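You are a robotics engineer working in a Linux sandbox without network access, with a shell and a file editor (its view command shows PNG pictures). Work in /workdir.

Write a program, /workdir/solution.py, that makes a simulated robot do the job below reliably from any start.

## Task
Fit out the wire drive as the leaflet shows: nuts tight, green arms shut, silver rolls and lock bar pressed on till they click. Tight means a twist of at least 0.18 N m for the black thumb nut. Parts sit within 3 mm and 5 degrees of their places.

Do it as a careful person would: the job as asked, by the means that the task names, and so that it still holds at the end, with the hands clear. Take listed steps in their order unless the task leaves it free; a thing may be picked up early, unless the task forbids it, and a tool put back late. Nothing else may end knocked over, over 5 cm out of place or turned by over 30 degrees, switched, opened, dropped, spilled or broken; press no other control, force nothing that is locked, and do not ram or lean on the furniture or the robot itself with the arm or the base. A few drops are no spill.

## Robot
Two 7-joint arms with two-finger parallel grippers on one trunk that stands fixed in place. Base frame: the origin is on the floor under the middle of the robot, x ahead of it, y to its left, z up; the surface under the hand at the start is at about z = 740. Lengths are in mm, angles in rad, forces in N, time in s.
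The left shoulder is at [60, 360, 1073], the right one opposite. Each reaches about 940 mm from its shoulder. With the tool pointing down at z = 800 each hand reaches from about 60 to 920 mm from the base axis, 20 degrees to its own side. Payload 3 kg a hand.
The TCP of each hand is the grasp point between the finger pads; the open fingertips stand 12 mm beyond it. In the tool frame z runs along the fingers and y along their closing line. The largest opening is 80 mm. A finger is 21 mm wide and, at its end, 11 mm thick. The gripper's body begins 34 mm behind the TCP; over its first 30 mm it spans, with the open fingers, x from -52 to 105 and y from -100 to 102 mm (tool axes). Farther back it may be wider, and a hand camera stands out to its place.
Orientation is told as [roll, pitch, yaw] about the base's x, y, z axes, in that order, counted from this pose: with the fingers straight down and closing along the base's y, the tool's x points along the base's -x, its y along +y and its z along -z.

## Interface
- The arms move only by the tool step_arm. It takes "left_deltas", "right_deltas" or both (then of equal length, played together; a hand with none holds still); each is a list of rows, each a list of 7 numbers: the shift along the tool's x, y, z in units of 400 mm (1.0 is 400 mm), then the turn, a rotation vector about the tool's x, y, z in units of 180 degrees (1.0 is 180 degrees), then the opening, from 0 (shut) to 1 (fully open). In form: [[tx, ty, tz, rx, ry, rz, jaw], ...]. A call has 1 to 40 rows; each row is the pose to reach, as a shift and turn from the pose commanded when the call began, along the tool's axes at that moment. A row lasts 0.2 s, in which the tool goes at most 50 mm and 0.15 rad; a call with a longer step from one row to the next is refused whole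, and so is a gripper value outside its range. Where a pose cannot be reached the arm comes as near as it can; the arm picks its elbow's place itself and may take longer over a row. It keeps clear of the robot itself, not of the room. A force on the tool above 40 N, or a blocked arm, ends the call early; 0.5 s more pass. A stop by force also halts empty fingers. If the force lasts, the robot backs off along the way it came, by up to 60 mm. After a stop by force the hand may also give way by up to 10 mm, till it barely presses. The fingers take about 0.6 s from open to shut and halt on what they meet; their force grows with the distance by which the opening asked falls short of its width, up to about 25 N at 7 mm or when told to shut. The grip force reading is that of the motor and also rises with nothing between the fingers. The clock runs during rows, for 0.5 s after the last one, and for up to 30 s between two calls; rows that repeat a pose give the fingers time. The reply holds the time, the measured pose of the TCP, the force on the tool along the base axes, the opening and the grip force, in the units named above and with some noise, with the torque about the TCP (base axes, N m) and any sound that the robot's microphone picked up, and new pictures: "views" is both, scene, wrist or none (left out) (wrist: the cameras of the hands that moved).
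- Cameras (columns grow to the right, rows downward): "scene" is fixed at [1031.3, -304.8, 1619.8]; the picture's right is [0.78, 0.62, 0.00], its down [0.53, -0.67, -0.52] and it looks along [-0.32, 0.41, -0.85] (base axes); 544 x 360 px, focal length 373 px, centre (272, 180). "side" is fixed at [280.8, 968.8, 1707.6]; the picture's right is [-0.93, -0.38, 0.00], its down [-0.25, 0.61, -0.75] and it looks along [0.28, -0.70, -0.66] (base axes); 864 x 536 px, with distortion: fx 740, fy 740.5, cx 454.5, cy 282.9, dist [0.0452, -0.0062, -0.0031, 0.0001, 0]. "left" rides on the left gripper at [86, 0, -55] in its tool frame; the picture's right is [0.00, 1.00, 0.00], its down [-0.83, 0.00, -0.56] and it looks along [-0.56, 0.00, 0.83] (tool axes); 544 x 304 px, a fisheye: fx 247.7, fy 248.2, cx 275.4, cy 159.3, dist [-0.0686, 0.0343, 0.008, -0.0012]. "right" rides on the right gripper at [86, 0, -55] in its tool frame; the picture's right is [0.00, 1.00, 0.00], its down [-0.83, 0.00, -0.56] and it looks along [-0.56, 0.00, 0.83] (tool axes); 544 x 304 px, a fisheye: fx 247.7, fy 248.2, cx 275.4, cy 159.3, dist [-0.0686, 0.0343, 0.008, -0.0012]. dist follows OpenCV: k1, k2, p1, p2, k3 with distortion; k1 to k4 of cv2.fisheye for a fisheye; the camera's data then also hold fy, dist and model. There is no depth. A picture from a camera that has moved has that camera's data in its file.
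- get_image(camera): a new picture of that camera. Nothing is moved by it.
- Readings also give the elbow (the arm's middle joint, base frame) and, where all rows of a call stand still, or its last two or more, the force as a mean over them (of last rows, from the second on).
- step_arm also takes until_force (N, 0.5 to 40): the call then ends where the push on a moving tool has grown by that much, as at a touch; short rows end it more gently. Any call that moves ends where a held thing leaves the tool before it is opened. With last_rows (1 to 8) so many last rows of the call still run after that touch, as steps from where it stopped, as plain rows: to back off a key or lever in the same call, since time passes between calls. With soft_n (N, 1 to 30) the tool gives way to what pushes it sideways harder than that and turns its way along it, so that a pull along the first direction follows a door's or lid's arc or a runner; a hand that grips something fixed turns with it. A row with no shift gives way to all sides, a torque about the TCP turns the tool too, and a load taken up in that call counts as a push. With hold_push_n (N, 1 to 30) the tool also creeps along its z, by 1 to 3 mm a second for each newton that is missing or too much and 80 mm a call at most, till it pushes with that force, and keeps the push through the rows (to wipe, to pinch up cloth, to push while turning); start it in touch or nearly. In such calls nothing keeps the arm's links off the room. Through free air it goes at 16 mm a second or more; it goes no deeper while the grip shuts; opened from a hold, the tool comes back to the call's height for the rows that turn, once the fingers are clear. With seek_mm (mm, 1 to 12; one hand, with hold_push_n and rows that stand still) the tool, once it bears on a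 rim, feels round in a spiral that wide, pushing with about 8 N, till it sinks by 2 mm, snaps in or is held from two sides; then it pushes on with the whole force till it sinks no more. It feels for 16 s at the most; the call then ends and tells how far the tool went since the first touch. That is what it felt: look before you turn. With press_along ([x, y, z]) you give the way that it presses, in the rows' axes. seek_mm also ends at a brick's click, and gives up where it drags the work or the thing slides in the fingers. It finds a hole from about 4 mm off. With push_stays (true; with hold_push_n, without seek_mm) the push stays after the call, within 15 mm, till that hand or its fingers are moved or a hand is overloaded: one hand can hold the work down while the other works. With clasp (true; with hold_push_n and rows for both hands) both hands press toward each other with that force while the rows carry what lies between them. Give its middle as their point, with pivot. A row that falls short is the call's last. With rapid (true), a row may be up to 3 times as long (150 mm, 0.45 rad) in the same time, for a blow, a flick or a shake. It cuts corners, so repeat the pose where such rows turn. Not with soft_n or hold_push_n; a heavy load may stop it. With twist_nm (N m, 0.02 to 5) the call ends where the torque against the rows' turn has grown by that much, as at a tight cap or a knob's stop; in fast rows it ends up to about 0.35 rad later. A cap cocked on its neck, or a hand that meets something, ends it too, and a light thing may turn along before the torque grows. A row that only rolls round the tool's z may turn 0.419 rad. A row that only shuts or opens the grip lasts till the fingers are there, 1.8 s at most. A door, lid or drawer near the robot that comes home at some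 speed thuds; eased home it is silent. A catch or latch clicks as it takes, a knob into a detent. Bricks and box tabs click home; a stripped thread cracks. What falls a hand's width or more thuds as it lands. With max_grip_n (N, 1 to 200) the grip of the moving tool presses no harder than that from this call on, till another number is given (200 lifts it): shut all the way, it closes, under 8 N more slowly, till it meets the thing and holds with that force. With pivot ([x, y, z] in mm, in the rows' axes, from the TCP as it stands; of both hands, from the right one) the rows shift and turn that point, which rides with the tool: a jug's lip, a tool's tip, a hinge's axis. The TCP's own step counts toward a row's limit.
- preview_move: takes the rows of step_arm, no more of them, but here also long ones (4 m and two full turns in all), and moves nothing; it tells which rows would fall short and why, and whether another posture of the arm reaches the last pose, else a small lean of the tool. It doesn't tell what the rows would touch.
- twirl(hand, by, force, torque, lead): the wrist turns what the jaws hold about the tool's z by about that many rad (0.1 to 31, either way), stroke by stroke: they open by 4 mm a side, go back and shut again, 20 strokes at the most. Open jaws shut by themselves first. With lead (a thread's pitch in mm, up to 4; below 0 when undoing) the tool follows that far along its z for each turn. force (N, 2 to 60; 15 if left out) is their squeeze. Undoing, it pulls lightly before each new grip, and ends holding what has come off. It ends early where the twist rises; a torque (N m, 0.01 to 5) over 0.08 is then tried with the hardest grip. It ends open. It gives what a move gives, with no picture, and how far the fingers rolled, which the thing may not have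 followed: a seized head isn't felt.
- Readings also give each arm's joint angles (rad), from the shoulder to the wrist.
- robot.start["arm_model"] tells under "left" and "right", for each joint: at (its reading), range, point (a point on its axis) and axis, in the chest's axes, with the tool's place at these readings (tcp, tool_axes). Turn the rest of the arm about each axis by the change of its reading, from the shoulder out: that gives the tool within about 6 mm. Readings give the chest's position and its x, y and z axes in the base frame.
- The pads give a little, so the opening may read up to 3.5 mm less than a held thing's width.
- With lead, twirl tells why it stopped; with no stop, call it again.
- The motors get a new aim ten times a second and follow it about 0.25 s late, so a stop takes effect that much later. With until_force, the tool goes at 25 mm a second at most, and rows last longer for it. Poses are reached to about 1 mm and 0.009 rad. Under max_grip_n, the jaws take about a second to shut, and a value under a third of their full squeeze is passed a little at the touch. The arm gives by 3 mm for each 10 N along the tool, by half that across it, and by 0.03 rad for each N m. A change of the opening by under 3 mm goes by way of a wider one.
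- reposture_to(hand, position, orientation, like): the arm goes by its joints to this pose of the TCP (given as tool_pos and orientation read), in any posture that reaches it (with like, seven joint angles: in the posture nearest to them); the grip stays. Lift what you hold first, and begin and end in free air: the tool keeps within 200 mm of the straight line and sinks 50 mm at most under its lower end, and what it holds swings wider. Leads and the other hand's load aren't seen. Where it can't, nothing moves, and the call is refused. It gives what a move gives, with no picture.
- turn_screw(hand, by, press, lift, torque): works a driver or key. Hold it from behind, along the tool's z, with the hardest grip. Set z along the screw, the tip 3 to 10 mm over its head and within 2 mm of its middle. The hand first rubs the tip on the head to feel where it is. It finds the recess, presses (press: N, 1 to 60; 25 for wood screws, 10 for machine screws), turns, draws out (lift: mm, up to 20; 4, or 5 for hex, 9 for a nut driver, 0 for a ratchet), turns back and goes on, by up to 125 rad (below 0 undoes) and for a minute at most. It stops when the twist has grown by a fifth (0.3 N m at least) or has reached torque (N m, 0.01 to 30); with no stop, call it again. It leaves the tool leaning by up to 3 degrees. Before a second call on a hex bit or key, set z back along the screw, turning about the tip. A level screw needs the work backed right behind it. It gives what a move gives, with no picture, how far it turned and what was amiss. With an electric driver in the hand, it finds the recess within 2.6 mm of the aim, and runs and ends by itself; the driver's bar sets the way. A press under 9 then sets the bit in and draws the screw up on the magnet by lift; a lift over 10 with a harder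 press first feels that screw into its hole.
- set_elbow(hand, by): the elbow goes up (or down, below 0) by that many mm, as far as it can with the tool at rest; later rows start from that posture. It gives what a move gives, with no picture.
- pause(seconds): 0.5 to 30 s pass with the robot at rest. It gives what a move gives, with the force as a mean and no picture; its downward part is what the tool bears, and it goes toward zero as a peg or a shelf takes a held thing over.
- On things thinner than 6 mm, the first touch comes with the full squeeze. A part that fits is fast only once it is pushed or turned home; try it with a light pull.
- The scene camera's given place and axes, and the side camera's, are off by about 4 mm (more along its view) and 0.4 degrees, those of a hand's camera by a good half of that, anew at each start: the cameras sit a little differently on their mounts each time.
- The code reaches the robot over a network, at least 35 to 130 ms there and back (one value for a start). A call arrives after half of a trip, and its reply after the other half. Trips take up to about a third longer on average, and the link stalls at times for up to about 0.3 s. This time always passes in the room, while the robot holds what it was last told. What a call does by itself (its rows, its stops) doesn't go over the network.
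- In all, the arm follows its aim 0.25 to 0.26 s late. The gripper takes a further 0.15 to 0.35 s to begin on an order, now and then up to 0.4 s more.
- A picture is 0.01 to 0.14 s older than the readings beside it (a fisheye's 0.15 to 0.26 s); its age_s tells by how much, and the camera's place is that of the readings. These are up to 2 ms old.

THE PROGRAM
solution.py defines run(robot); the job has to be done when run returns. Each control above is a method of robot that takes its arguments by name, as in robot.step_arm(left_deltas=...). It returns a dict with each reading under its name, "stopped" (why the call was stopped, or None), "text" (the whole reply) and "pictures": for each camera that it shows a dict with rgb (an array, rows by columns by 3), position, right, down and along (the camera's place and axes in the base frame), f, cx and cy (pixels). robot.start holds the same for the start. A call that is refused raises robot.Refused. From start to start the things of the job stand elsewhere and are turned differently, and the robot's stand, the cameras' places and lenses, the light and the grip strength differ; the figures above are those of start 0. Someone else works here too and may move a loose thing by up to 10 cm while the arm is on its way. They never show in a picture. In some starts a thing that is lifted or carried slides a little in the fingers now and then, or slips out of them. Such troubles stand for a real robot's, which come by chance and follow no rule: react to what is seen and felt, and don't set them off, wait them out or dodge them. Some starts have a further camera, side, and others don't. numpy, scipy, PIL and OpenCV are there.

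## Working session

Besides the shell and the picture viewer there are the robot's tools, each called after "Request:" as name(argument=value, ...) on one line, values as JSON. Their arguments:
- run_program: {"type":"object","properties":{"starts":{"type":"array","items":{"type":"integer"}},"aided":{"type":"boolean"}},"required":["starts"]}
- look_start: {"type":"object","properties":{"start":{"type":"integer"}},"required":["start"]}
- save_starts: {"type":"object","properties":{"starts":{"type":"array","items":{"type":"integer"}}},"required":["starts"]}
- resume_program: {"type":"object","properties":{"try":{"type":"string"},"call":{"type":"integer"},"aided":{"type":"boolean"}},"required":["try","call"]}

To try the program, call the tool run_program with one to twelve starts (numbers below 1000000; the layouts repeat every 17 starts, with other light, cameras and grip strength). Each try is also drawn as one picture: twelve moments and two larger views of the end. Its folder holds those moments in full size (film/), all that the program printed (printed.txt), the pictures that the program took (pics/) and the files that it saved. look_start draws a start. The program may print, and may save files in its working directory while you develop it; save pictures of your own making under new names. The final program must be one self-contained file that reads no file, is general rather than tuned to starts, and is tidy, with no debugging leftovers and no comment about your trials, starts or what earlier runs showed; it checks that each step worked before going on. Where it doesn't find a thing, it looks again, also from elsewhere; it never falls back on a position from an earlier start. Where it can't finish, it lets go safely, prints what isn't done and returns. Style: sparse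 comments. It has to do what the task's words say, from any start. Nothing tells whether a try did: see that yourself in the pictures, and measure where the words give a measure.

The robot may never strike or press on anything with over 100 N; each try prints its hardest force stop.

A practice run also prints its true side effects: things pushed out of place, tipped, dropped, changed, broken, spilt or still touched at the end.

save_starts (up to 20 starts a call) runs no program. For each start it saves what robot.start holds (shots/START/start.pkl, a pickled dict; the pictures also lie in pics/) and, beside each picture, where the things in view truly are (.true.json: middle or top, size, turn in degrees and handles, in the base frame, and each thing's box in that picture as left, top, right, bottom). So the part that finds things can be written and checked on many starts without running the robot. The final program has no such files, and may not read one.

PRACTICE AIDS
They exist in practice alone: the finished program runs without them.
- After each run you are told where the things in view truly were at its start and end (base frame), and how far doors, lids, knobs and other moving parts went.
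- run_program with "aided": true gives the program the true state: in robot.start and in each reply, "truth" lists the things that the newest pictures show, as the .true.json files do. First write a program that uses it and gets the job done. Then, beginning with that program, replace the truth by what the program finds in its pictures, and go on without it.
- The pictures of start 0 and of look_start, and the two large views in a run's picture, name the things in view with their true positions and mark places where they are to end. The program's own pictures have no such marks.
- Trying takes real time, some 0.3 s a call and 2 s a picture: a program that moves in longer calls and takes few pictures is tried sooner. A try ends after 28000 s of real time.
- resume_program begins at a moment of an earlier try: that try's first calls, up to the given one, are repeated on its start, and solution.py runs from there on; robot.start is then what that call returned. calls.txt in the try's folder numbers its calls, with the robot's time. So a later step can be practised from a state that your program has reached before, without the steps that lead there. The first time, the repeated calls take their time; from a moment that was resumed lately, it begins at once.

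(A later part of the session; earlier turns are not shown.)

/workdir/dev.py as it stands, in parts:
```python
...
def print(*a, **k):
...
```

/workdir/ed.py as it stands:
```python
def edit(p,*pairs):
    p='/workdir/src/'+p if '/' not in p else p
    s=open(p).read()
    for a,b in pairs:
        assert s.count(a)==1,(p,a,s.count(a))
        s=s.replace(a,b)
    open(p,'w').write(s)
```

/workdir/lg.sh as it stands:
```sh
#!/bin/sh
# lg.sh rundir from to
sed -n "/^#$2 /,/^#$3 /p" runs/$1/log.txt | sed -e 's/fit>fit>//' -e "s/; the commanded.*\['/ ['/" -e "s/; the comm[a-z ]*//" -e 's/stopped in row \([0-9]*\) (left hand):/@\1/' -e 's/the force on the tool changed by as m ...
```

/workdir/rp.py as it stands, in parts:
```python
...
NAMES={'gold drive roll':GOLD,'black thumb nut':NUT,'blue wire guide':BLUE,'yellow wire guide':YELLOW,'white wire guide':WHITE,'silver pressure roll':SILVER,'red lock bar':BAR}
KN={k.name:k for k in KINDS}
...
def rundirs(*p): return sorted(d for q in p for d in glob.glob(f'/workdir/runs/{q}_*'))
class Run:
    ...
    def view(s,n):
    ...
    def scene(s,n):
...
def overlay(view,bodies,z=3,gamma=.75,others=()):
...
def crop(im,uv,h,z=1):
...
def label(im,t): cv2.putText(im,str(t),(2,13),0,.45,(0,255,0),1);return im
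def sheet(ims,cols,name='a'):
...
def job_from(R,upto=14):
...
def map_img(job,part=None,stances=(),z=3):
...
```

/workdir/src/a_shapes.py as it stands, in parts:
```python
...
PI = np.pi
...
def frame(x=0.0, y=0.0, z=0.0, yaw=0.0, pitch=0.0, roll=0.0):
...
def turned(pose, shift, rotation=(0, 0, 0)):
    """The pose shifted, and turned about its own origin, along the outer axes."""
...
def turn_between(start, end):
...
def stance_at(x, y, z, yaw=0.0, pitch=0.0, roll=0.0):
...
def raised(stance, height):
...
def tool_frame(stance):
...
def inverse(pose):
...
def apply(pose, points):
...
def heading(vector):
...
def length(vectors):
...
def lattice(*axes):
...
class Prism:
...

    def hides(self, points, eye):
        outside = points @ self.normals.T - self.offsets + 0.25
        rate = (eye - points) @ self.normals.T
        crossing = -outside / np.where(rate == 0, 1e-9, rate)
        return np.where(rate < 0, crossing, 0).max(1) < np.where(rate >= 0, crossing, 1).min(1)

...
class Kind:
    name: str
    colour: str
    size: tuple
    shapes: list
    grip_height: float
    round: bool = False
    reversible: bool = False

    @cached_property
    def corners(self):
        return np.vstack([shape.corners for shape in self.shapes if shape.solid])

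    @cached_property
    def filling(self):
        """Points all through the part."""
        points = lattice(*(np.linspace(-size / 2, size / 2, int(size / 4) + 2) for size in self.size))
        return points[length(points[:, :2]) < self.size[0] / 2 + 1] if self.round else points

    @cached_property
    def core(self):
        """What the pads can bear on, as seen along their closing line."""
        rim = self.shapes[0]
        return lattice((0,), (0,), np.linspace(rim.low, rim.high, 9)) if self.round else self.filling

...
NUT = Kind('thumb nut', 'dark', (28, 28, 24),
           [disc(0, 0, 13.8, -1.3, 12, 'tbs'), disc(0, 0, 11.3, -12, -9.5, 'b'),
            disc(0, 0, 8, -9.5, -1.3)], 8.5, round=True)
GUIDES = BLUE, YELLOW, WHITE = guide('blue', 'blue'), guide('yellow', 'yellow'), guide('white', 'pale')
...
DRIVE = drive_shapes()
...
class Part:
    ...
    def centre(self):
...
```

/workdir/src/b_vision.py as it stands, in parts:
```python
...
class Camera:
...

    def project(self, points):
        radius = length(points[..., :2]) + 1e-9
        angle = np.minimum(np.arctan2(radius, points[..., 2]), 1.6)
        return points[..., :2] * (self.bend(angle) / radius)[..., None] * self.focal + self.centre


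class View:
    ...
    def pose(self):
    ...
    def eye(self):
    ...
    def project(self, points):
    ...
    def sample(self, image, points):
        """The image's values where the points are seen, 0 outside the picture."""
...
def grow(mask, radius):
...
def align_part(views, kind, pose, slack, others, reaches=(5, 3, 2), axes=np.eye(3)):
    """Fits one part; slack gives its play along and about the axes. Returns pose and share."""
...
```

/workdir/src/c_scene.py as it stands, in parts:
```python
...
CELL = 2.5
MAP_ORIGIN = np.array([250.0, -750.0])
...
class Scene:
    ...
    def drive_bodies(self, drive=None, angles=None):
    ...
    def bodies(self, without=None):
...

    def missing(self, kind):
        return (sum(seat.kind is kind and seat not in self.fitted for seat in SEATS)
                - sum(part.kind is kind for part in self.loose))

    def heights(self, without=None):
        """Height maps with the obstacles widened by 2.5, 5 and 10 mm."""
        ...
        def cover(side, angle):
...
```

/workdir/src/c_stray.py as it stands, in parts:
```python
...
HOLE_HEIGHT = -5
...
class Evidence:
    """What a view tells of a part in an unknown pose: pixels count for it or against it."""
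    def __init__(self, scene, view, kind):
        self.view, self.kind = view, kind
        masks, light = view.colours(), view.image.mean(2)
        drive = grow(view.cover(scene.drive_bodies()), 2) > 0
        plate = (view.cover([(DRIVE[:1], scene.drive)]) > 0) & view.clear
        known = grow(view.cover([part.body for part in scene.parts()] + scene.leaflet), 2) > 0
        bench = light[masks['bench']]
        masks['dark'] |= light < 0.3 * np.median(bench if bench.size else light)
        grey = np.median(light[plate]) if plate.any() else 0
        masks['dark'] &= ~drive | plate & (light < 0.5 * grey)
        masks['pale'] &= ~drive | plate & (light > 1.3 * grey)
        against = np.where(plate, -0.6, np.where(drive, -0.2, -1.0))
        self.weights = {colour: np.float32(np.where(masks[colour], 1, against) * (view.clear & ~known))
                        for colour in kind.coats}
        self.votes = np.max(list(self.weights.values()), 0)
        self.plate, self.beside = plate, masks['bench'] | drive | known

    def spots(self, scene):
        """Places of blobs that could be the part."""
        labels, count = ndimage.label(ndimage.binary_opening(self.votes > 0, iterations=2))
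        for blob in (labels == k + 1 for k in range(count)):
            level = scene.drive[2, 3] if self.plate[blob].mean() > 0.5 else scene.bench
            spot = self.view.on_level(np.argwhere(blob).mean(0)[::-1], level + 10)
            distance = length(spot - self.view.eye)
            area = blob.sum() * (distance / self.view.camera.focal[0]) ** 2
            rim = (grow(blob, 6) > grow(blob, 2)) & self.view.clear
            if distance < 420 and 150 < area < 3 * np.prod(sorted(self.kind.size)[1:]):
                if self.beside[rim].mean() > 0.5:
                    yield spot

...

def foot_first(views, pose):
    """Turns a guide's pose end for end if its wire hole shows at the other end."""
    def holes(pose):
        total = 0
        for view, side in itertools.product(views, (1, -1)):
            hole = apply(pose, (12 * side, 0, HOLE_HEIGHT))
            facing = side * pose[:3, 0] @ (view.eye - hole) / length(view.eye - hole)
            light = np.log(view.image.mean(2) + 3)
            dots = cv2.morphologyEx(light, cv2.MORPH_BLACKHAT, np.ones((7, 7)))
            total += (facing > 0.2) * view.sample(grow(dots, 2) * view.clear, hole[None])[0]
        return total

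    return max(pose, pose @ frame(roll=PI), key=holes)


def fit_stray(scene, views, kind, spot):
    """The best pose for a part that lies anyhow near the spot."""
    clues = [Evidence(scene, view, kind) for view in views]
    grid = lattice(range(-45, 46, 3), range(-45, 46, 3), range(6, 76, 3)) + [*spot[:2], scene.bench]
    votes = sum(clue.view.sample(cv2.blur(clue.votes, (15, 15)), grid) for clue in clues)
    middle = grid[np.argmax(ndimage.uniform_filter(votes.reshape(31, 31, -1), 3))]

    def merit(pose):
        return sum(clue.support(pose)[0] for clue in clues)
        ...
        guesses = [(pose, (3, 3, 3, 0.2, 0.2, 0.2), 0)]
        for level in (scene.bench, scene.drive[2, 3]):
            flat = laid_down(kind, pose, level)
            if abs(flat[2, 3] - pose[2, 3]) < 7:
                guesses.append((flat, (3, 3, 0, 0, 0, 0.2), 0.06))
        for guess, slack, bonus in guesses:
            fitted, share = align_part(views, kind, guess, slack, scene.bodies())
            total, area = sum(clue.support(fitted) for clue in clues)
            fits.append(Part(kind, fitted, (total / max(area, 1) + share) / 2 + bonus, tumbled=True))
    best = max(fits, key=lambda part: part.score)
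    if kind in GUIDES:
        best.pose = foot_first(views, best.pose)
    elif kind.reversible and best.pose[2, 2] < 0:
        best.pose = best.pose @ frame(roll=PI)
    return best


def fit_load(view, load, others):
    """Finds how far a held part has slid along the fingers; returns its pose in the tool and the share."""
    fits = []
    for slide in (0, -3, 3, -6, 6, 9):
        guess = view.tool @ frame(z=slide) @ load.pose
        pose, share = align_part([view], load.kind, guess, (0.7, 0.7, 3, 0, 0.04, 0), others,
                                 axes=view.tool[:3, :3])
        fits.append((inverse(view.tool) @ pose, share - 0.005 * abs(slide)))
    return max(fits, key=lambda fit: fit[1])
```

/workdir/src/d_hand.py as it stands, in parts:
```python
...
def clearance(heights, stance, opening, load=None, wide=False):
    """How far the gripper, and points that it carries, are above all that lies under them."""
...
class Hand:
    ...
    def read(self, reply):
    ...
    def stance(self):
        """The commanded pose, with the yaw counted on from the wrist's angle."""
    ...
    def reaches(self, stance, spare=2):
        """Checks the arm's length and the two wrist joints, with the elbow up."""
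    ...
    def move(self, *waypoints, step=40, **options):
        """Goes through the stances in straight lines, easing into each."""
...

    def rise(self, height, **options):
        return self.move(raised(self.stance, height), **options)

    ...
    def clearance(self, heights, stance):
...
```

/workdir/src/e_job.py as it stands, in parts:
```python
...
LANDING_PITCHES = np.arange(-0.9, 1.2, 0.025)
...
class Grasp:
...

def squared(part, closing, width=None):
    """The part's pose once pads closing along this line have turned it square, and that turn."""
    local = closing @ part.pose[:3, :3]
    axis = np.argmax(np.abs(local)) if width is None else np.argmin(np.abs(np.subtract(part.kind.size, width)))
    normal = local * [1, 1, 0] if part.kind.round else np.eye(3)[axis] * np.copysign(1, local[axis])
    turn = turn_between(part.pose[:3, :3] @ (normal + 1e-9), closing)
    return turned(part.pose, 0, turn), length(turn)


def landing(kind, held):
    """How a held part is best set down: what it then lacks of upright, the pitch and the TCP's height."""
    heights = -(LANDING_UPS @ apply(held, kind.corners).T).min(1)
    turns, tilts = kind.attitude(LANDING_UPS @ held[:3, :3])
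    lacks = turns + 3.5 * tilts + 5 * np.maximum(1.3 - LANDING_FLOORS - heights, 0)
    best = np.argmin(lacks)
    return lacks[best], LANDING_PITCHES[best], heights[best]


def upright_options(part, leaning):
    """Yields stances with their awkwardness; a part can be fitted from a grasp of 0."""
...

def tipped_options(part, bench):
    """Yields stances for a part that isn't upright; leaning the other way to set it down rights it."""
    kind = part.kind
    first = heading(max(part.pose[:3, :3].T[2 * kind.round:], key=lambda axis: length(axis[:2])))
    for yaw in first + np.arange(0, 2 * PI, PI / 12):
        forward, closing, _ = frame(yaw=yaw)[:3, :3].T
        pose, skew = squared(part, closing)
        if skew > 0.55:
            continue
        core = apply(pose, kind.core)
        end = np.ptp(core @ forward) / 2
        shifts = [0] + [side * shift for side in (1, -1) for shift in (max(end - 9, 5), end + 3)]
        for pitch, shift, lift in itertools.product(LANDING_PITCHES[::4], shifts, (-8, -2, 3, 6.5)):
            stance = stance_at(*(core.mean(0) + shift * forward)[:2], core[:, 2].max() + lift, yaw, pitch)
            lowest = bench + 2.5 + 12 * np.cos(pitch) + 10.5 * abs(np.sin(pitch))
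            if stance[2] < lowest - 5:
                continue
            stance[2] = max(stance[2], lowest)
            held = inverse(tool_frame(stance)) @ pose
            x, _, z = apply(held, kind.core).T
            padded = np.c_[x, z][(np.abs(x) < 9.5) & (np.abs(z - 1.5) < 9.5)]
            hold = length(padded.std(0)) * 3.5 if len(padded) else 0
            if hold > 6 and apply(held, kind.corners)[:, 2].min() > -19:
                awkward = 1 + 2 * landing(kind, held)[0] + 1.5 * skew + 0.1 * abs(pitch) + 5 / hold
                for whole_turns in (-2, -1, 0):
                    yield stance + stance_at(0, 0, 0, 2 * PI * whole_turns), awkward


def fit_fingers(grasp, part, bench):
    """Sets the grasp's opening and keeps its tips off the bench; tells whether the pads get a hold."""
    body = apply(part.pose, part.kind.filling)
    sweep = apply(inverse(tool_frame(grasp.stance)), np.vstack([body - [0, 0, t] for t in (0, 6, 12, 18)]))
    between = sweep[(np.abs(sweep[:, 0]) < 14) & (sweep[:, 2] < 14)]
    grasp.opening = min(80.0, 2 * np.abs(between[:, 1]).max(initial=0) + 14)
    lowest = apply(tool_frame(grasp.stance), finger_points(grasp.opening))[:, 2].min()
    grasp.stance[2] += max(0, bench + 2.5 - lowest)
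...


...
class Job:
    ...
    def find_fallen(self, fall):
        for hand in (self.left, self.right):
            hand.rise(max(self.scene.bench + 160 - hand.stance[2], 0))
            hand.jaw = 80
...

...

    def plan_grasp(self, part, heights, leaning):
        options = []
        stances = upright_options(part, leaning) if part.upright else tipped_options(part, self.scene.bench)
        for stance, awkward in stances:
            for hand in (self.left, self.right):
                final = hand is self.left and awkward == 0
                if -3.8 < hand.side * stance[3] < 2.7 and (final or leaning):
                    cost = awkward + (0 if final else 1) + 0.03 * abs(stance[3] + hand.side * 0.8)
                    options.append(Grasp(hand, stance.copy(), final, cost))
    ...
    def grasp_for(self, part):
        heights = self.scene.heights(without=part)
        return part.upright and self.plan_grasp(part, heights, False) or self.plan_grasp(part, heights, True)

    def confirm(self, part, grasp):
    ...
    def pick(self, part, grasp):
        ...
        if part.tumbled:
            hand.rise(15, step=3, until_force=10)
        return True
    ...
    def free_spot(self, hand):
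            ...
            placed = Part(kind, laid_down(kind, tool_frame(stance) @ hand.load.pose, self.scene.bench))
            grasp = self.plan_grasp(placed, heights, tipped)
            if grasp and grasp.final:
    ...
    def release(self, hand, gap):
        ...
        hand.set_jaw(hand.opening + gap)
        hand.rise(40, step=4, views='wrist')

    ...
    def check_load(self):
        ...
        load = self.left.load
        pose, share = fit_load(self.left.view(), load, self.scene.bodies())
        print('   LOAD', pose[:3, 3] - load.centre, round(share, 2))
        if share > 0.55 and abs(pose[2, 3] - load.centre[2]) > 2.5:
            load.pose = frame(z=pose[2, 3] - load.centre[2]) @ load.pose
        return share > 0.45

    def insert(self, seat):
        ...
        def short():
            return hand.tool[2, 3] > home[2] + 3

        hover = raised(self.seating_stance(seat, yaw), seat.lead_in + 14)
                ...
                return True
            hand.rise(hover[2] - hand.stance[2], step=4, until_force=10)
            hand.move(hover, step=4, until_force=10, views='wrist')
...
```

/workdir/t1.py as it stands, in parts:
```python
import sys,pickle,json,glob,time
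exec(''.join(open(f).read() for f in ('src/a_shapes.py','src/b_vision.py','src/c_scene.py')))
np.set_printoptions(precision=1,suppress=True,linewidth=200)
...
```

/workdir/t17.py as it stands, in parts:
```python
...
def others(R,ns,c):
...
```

```bash
cd /workdir && ./lg.sh 026_start43 92 103 175;  ./lg.sh 026_start38 95 105 175
```

```text
#92 573 l fetch>pick>move {until_force: 6} p[820.0, 315.8, 769.0] o[0.0, 0.004, -1.503] j26.2 F[0.6, -1.0, 1.2]  
#93 575 l fetch>pick>set_jaw>stay {views: wrist} p[820.2, 315.5, 769.2] o[0.0, 0.002, -1.503] j11.5 F[0.0, 0.8, 0.1]  
#94 579 l insert>go {views: wrist} p[715.0, -28.7, 832.1] o[-0.002, -0.004, -1.576] j11.5 F[-0.3, 0.0, 0.4]  
   HELD white wire guide off(tool) [-0.2  0.   0.1] tilt 1
   LOAD [-0.   0.  -6.5] 0.92
#95 582 l insert>move {until_force: 4} p[715.0, -28.0, 809.2] o[-0.003, -0.004, -1.574] j11.5 F[0.7, -0.6, -0.4] @11 touch
#96 584 l insert>press>stay {hold_push_n: 5} p[715.2, -28.0, 809.1] o[-0.003, -0.002, -1.574] j11.5 F[-1.2, 0.3, 4.2]  
#97 585 l insert>press>rise>move  p[715.2, -28.0, 809.2] o[-0.003, -0.004, -1.574] j11.5 F[-0.7, -0.5, 2.3]  
#98 591 l insert>press>stay {hold_push_n: 8, seek_mm: 4} p[714.2, -27.8, 809.1] o[0.012, 0.0, -1.569] j11.5 F[0.7, -1.0, 0.6] @4 it sank and bears again, or is held from two s
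#99 592 l insert>press>rise>move  p[714.2, -27.8, 809.1] o[0.012, 0.0, -1.569] j11.5 F[0.7, 0.9, 0.0]  
#100 594 l insert>press>stay {hold_push_n: 6} p[714.7, -28.1, 809.0] o[0.012, 0.0, -1.569] j11.5 F[-1.5, 0.9, 5.7]  
#101 594 l insert>press>rise>move  p[714.9, -27.7, 809.1] o[0.012, 0.0, -1.569] j11.5 F[-1.1, 1.1, 4.1]  
   DEPTH white guide [0.1 0.4 6.4] 
#102 596 l insert>rise>move {until_force: 10} p[714.6, -27.7, 831.2] o[0.012, 0.0, -1.569] j11.5 F[-0.3, 0.3, 0.7]  
#103 597 l insert>move {until_force: 10, views: wrist} p[714.5, -27.9, 830.9] o[0.004, -0.002, -1.569] j11.5 F[-0.2, 0.3, 1.0]  
#95 598 l insert>press>stay {hold_push_n: 5} p[715.3, -27.9, 808.8] o[0.002, 0.002, -1.573] j11.2 F[-2.0, 1.6, 5.9]  
#96 599 l insert>press>rise>move  p[715.3, -27.9, 808.8] o[0.002, 0.002, -1.573] j11.2 F[-0.2, 0.6, 3.0]  
#97 600 l insert>press>stay {hold_push_n: 6} p[715.3, -27.9, 808.8] o[0.002, 0.002, -1.573] j11.2 F[-2.9, 2.5, 5.0]  
#98 601 l insert>press>rise>move  p[715.3, -27.9, 808.8] o[0.002, 0.002, -1.573] j11.2 F[-1.4, 1.7, 3.7]  
   DEPTH white guide [ 0.   0.2 -0.2] 
#99 603 l release>set_jaw>stay  p[715.2, -27.8, 808.8] o[0.002, 0.002, -1.573] j19.1 F[0.6, 0.4, -0.3]  
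#100 606 l release>rise>move {views: wrist} p[715.3, -27.9, 847.2] o[0.002, 0.002, -1.573] j19.1 F[-0.3, -0.9, 0.5]  
   SITS [-0.1 -1.5 -0.4] 0.94
== FIT yellow guide
#101 609 l fetch>confirm>look_from>go {views: wrist} p[784.7, 268.6, 832.3] o[-0.003, -0.004, -1.143] j25.9 F[0.4, 0.0, 0.0]  
   SAW yellow [785.5 268.5] s0.91 e[ 0.5 -0.5] -0d
#102 611 l fetch>pick>go  p[784.4, 268.8, 792.0] o[-0.002, 0.003, -1.152] j25.9 F[0.0, 0.6, -0.3]  
#103 613 l fetch>pick>move {until_force: 6} p[785.3, 268.3, 768.1] o[-0.002, 0.003, -1.152] j25.9 F[0.1, -0.4, 0.1]  
#104 615 l fetch>pick>set_jaw>stay {views: wrist} p[785.3, 268.3, 768.1] o[-0.002, 0.003, -1.152] j11.1 F[-0.3, -0.4, -1.4]  
#105 619 l insert>go {views: wrist} p[714.7, 50.3, 831.0] o[-0.004, -0.002, -1.566] j11.1 F[-1.2, -0.8, -0.5]  
```

```bash
cd /workdir && python3 - <<'E'
from rp import *
ims=[]
for r,n in (('026_start43',94),('026_start43',103),('026_start38',105),('026_start35',40)):
    R=Run(r);e=R.by[n];v=R.view(n);k=KN[e['load'][0]];pose=v.tool@e['load'][1]
    ims.append(crop(overlay(v,[(k.shapes,pose)],4),v.project(pose[:3,3]),45,4))
sheet(ims,4)
E
```

```text
(no output)
```

View /workdir/v/a.png

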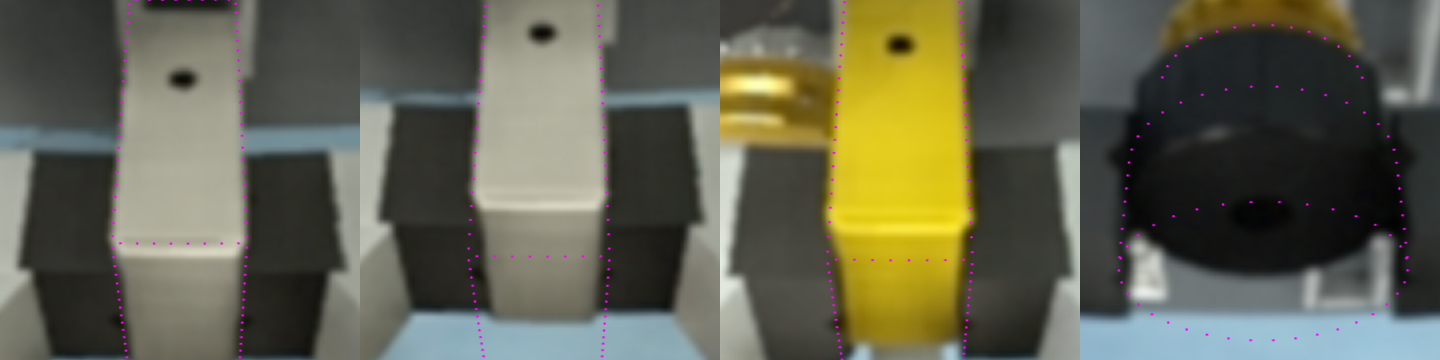

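```bash
cd /workdir && python3 - <<'E'
from ed import edit
s=open('src/c_stray.py').read()
a=s.index('def foot_first');b=s.index('def fit_stray')
s=s[:a]+'''def hole_shows(view, pose):
    """How plainly the view shows the wire hole of a guide in this pose."""
    side = np.sign(pose[:3, 0] @ (view.eye - pose[:3, 3]))
    hole = apply(pose, (12 * side, 0, HOLE_HEIGHT))
    facing = side * pose[:3, 0] @ (view.eye - hole) / length(view.eye - hole)
    return (facing > 0.2) * view.sample(view.dots, hole[None])[0]


'''+s[b:]
s=s.replace("        best.pose = foot_first(views, best.pose)\n","""        best.pose = max(best.pose, best.pose @ frame(roll=PI),
                        key=lambda pose: sum(hole_shows(view, pose) for view in views))
""")
a=s.index('def fit_load')
s=s[:a]+'''def find_slide(view, load, others):
    """How far a held part has slid along the fingers; None if it isn't seen to be held squarely."""
    def slid(by):
        return view.tool @ frame(z=by) @ load.pose

    if load.kind in GUIDES:
        slides = np.arange(-12, 10.1, 0.5)
        marks = np.array([hole_shows(view, slid(by)) for by in slides])
        slide = np.median(slides[marks > 0.8 * marks.max()]) if marks.max() > 0.3 else None
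        DBG.append(marks.max())
        return slide if slide is not None and slide > -6 else None
    fits = [align_part([view], load.kind, slid(by), (0.7, 0.7, 3, 0, 0.04, 0), others, axes=view.tool[:3, :3])
            for by in (0, 3, -3, 6, 9)]
    slides = np.array([(pose - slid(0))[:3, 3] @ view.tool[:3, 2] for pose, _ in fits])
    shares = np.array([share for _, share in fits]) - 0.005 * np.abs(slides)
    DBG.append(shares.max())
    return slides[shares.argmax()] if shares.max() > 0.45 else None
DBG = []
'''
open('src/c_stray.py','w').write(s)
edit('b_vision.py',('''    def project(self, points):
        return self.camera.project(''','''    @cached_property
    def dots(self):
        """How much darker than their surroundings small spots are."""
        depth = cv2.morphologyEx(np.log(self.image.mean(2) + 3), cv2.MORPH_BLACKHAT, np.ones((11, 11)))
        return grow(depth, 2) * self.clear

    def project(self, points):
        return self.camera.project('''))
edit('d_hand.py',('''    def rise(self, height, **options):
        return self.move(raised(self.stance, height), **options)''','''    def rise(self, height, step=4, **options):
        return self.move(raised(self.stance, height), step=step, **options)'''))
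edit('e_job.py',("hand.rise(40, step=4, views='wrist')","hand.rise(40, views='wrist')"),("hand.rise(15, step=3, until_force=10)","hand.rise(15, until_force=10)"),
("hand.rise(hover[2] - hand.stance[2], step=4, until_force=10)","hand.rise(hover[2] - hand.stance[2], until_force=10)"),
("hand.stance[2], 0))","hand.stance[2], 0), step=10)"),
('''        pose, share = fit_load(self.left.view(), load, self.scene.bodies())
        print('   LOAD', pose[:3, 3] - load.centre, round(share, 2))
        if share > 0.55 and abs(pose[2, 3] - load.centre[2]) > 2.5:
            load.pose = frame(z=pose[2, 3] - load.centre[2]) @ load.pose
        return share > 0.45
''','''        slide = find_slide(self.left.view(), load, self.scene.bodies())
        print('   LOAD', slide)
        if slide is not None and abs(slide) > 2.5:
            load.pose = frame(z=slide) @ load.pose
        return slide is not None
'''))
E
cat > t23.py <<'E'
from rp import *
import collections
from multiprocessing import Pool
def one(d):
    R=Run(d);out=[]
    for e in R.log:
        if not e['load'] or 'insert>go' not in e['where'] or e['opening']<6: continue
        k=KN[e['load'][0]];load=Part(k,e['load'][1]);v=R.view(e['n']);est=apply(v.tool,load.centre)
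        T=[t for t in e['truth'] if NAMES.get(t['name']) is k and length(est-t['centre'])<20]
        if not T: continue
        sc=R.scene(e['n']);s=find_slide(v,load,sc.bodies());true=est[2]-T[0]['centre'][2]
        out.append((k.name,d[-11:],e['n'],true,np.nan if s is None else s,DBG[-1],T[0]['tilt']))
    return out
if __name__=='__main__':
    E=collections.defaultdict(list)
    for o in Pool(2).map(one,rundirs(*sys.argv[1:]),1):
        for r in o:
            E[r[0]].append(r[3:])
            if not abs(r[4]-r[3])<2.2 or abs(r[3])>2.5 or abs(r[4])>2.5: print(r[:3],np.round(r[3:],2))
    for k,a in E.items():
        a=np.array(a);print(k,len(a),'err',np.nanpercentile(a[:,1]-a[:,0],[0,50,100]),'quality',np.percentile(a[:,2],[0,10,50]))
E
OMP_NUM_THREADS=1 OPENBLAS_NUM_THREADS=1 timeout 570 python3 t23.py 021 025 026
```

```text
('silver roll', '021_start38', 221) [2.61 2.44 0.85 0.  ]
('gold roll', '021_start40', 34) [4.86 5.21 0.77 0.  ]
('blue guide', '021_start43', 99) [ 2.27 -0.25  1.79  1.  ]
('white guide', '021_start43', 123) [ 2.07 -0.5   2.58  1.  ]
('silver roll', '021_start43', 167) [ 1.87 -0.77  0.89  0.  ]
('silver roll', '021_start43', 200) [ 1.97 -0.68  0.79  0.  ]
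('silver roll', '021_start43', 231) [ 1.87 -0.5   0.82  0.  ]
('silver roll', '021_start43', 261) [ 2.37 -0.32  0.84  0.  ]
('silver roll', '025_start44', 189) [3.59 4.28 0.91 0.  ]
('thumb nut', '026_start35', 40) [8.3  8.62 0.69 0.  ]
('yellow guide', '026_start38', 105) [3.2  3.5  2.38 1.  ]
('silver roll', '026_start38', 161) [4.39 2.73 0.84 0.  ]
('thumb nut', '026_start47', 55) [1.83 3.54 0.77 1.  ]
gold roll 52 err [-2.16  0.13  2.02] quality [0.71 0.82 0.86]
thumb nut 49 err [-1.9  -0.16  1.7 ] quality [0.58 0.67 0.77]
blue guide 25 err [-2.52  0.19  1.97] quality [1.14 1.45 1.61]
white guide 26 err [-2.57 -0.32  1.31] quality [1.46 2.05 2.35]
yellow guide 24 err [-2.02  0.1   1.46] quality [1.35 1.86 2.1 ]
silver roll 60 err [-2.69  0.1   1.1 ] quality [0.79 0.84 0.9 ]
lock bar 18 err [-0.97  0.17  1.34] quality [0.98 0.99 1.  ]
```

```bash
cd /workdir && python3 - <<'E'
from ed import edit
edit('e_job.py',("abs(slide) > 2.5:","abs(slide) > 1.5:"),("home[2] + 3\n","home[2] + 4.5\n"))
s=open('src/c_stray.py').read()
s=''.join(l for l in s.splitlines(True) if 'DBG' not in l)
open('src/c_stray.py','w').write(s)
from rp import *
R=Run('026_start48');ims=[]
print([(e['n'],e['where'].split('>')[2:4]) for e in R.log if e['n']>133][:30])
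for n in [e['n'] for e in R.log if e['n']>134 and 'hunt>look' in e['where']][:4]:
    v=R.view(n);sc=R.scene(n);ev=Evidence(sc,v,WHITE)
    im=(255*(v.image/255)**.75).astype(np.uint8);m=np.dstack([(ev.votes*127+128).astype(np.uint8)]*3)
    ims+=[label(im,n),m]
sheet(ims,2)
E
```

```text
[(134, ['insert', 'go']), (137, ['find_fallen', 'hunt']), (138, ['find_fallen', 'hunt']), (139, ['find_fallen', 'hunt']), (140, ['find_fallen', 'hunt']), (141, ['find_fallen', 'hunt']), (143, ['find_fallen', 'hunt']), (144, ['fetch', 'search']), (145, ['fetch', 'search']), (147, ['fetch', 'search']), (148, ['fetch', 'search']), (149, ['fetch', 'search']), (150, ['fetch', 'search']), (152, ['fetch', 'search']), (153, ['fetch', 'search']), (154, ['fetch', 'search']), (155, ['fetch', 'search']), (156, ['fetch', 'search']), (158, ['fetch', 'search']), (159, ['fetch', 'search']), (161, ['fetch', 'search']), (162, ['fetch', 'search']), (164, ['fetch', 'search']), (165, ['fetch', 'search']), (167, ['fetch', 'hunt']), (168, ['fetch', 'hunt']), (169, ['fetch', 'hunt']), (170, ['fetch', 'hunt']), (171, ['fetch', 'hunt']), (173, ['fetch', 'hunt'])]
```

View /workdir/v/a.png

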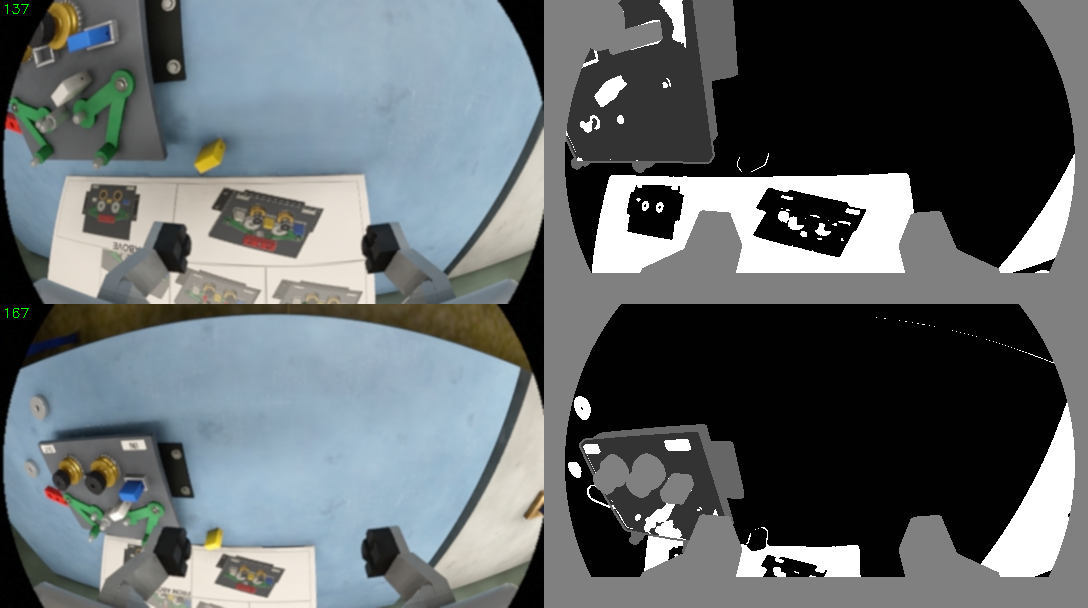

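```bash
cd /workdir && python3 - <<'E'
from ed import edit
edit('a_shapes.py',('''    def hides(self, points, eye):''','''    def depths(self, points):
        return (self.offsets - points @ self.normals.T).min(1)

    def hides(self, points, eye):'''),
('''    @cached_property
    def core(self):
        """What the pads can bear on, as seen along their closing line."""
        rim = self.shapes[0]
        return lattice((0,), (0,), np.linspace(rim.low, rim.high, 9)) if self.round else self.filling
''','''    def core(self, closing):
        """Points that pads closing along this line can bear on, as seen along it."""
        if self.round and abs(closing[2]) < 0.7:
            return lattice((0,), (0,), np.linspace(self.shapes[0].low, self.shapes[0].high, 9))
        return self.filling * (0.8 if self.round else 1)
'''))
edit('c_scene.py',('''    def missing(self, kind):''','''    def intrusion(self, points):
        """How deep the points reach into the bench or anything known."""
        depths = [shape.depths(apply(inverse(pose), points)).max()
                  for shapes, pose in self.bodies() for shape in shapes if shape.solid]
        return max(0, self.bench - points[:, 2].min(), *depths)

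    def missing(self, kind):'''))
edit('c_stray.py',('''        against = np.where(plate, -0.6, np.where(drive, -0.2, -1.0))
        self.weights = {colour: np.float32(np.where(masks[colour], 1, against) * (view.clear & ~known))
                        for colour in kind.coats}
''','''        fittings = grow(view.cover([(DRIVE[3:], scene.drive)] + scene.drive_bodies()[1:]), 1) > 0
        fittings &= (kind.colour == 'pale') & (grow(masks['green'], 3) == 0) | masks['pale'] & False
        against = np.where(plate, -0.6, np.where(drive, -0.2, -1.0))
        self.weights = {colour: np.float32(np.where(masks[colour], 1 - 0.7 * fittings, against) * (view.clear & ~known))
                        for colour in kind.coats}
'''),
("ndimage.binary_opening(self.votes > 0, iterations=2)","ndimage.binary_opening(self.votes > 0.5, iterations=2)"),
('''            fits.append(Part(kind, fitted, (total / max(area, 1) + share) / 2 + bonus, tumbled=True))
''','''            overlap = max(scene.intrusion(apply(fitted, kind.filling)) - 3, 0)
            fits.append(Part(kind, fitted, (total / max(area, 1) + share) / 2 + bonus - overlap / 20, tumbled=True))
'''))
edit('c_stray.py',('''        fittings = grow(view.cover([(DRIVE[3:], scene.drive)] + scene.drive_bodies()[1:]), 1) > 0
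        fittings &= (kind.colour == 'pale') & (grow(masks['green'], 3) == 0) | masks['pale'] & False
''','''        fittings = (grow(view.cover([(DRIVE[3:], scene.drive)]), 1) > 0) & (kind.colour == 'pale')
'''))
s=open('src/e_job.py').read()
a=s.index('def squared');b=s.index('def landing(')
s=s[:a]+'''def squared(part, closing, width=None):
    """The part's pose once pads closing along this line have turned it square, and that turn."""
    local = closing @ part.pose[:3, :3]
    faces = np.eye(3) * np.copysign(1, local)
    if part.kind.round:
        faces[:2] = (local * [1, 1, 0] + 1e-9) / length(local[:2] + 1e-9)
    misfit = 0 if width is None else np.abs(np.subtract(part.kind.size, width)) / 4
    turn = turn_between(part.pose[:3, :3] @ faces[np.argmax(faces @ local - misfit)], closing)
    return turned(part.pose, 0, turn), length(turn)


'''+s[b:]
a=s.index('def tipped_options');b=s.index('def fit_fingers')
s=s[:a]+'''def tipped_options(part, bench, rolls):
    """Yields stances for a part that isn't upright; leaning the other way to set it down rights it."""
    kind = part.kind
    first = heading(max(part.pose[:3, :3].T[2 * kind.round:], key=lambda axis: length(axis[:2])))
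    for yaw, roll in itertools.product(first + np.arange(0, 2 * PI, PI / 12), rolls):
        forward, closing, _ = frame(yaw=yaw)[:3, :3].T
        pose, skew = squared(part, closing)
        if skew > 0.6:
            continue
        core = apply(pose, kind.core(closing @ pose[:3, :3]))
        end, width = np.ptp(core @ forward) / 2, np.ptp(apply(pose, kind.corners) @ closing)
        shifts = [0] + [side * shift for side in (1, -1) for shift in (max(end - 9, 5), end + 3)]
        for pitch, shift, lift in itertools.product(LANDING_PITCHES[::4], shifts, (-8, -2, 3, 6.5)):
            stance = stance_at(*(core.mean(0) + shift * forward)[:2], core[:, 2].max() + lift, yaw, pitch)
            lowest = (bench + 2.5 + 12 * np.cos(pitch) + 10.5 * abs(np.sin(pitch))
                      + (width / 2 + 16) * abs(np.sin(roll)))
            if stance[2] < lowest - 5:
                continue
            stance[2] = max(stance[2], lowest)
            held = inverse(tool_frame(stance)) @ pose
            x, _, z = apply(inverse(tool_frame(stance)), core).T
            padded = np.c_[x, z][(np.abs(x) < 9.5) & (z > -8) & (z < 11 - width / 2 * abs(np.sin(roll)))]
            hold = 3.5 * length(padded.std(0)) if len(padded) else 0
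            if hold > 6 and apply(held, kind.corners)[:, 2].min() > -19:
                awkward = 1 + 2 * landing(kind, held)[0] + 1.5 * skew + 0.1 * abs(pitch) + abs(roll) + 5 / hold
                for whole_turns in (-2, -1, 0):
                    yield stance + stance_at(0, 0, 0, 2 * PI * whole_turns, 0, roll), awkward


'''+s[b:]
open('src/e_job.py','w').write(s)
edit('e_job.py',('''    def plan_grasp(self, part, heights, leaning):
        options = []
        stances = upright_options(part, leaning) if part.upright else tipped_options(part, self.scene.bench)
        for stance, awkward in stances:
            for hand in (self.left, self.right):
                final = hand is self.left and awkward == 0
                if -3.8 < hand.side * stance[3] < 2.7 and (final or leaning):
''','''    def plan_grasp(self, part, heights, freedom):
        """The best grasp; freedom 0 allows only one to fit the part from, 1 and 2 ever more awkward ones."""
        rolls = (0,) if freedom < 2 else (-0.4, -0.2, 0.2, 0.4)
        options = []
        for stance, awkward in (upright_options(part, freedom > 0) if part.upright and freedom < 2
                                else tipped_options(part, self.scene.bench, rolls)):
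            for hand in (self.left, self.right):
                final = hand is self.left and awkward == 0
                if -3.8 < hand.side * stance[3] < 2.7 and (final or freedom):
'''),
('''        return part.upright and self.plan_grasp(part, heights, False) or self.plan_grasp(part, heights, True)
''','''        grasps = (self.plan_grasp(part, heights, freedom) for freedom in range(not part.upright, 3))
        return next(filter(None, grasps), None)
'''),
("self.plan_grasp(placed, heights, tipped)","self.plan_grasp(placed, heights, int(tipped))"))
E
cat > t24.py <<'E'
from rp import *
R=Run('026_start39');job=job_from(R);sc=job.scene
ns=[e['n'] for e in R.log if 'examine' in e['where'] and 57<e['n']<=65]
from t17 import others
sc.loose=[p for p in others(R,ns,np.array([841,184,754])) if p.centre[2]<770]
sc.fitted=R.scene(ns[0]).fitted
part=fit_stray(sc,[R.view(n) for n in ns],NUT,np.array([841,184,754]));sc.loose.append(part)
print(part.pose,part.score);t=time.time();g=job.grasp_for(part);print(g and (g.hand.name,g.stance,g.cost,g.opening),time.time()-t)
H=sc.heights(without=part);best=[]
for st,aw in tipped_options(part,sc.bench,(0,-.2,.2,-.4,.4)):
    for h in (job.left,job.right):
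        g=Grasp(h,st.copy(),False,aw)
        if -3.8<h.side*st[3]<2.7 and h.reaches(st) and fit_fingers(g,part,sc.bench): best.append((clearance(H,g.stance,g.opening-6),h.name,g.stance,g.opening))
best.sort(key=lambda b:-b[0]);print(len(best),*best[:3],sep='\n')
v=R.view(ns[1]);c=part.centre
m=map_img(job,part,[best[0][2:]],4);q=((c[:2]-MAP_ORIGIN)/CELL-[110,170])*4
sheet([cv2.resize(crop(overlay(v,[part.body],2),v.project(c),150,2),(500,500)),crop(m,(m.shape[1]-q[1],m.shape[0]-q[0]),250)],2)
E
python3 t24.py
```

```text
[[  0.14   0.84   0.52 840.99]
 [  0.09   0.51  -0.85 184.25]
 [ -0.99   0.16  -0.   752.91]
 [  0.     0.     0.     1.  ]] 0.762163543531434
('left', array([853.37, 191.82, 762.42,   0.55,  -0.1 ,   0.  ]), np.float64(4.4140967480132245), np.float64(38.00000000000034)) 2.9993398189544678
5787
(np.float64(13.878970155150796), 'left', array([845.26, 186.86, 770.92,   0.55,   0.  ,  -0.2 ]), np.float64(44.088720585630085))
(np.float64(13.807331373580155), 'left', array([837.55, 180.62, 770.92,  -2.33,   0.  ,   0.  ]), np.float64(43.437020435175214))
(np.float64(13.395071105885108), 'left', array([844.44, 187.87, 770.92,   0.81,   0.  ,  -0.2 ]), np.float64(48.96012219884528))
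```

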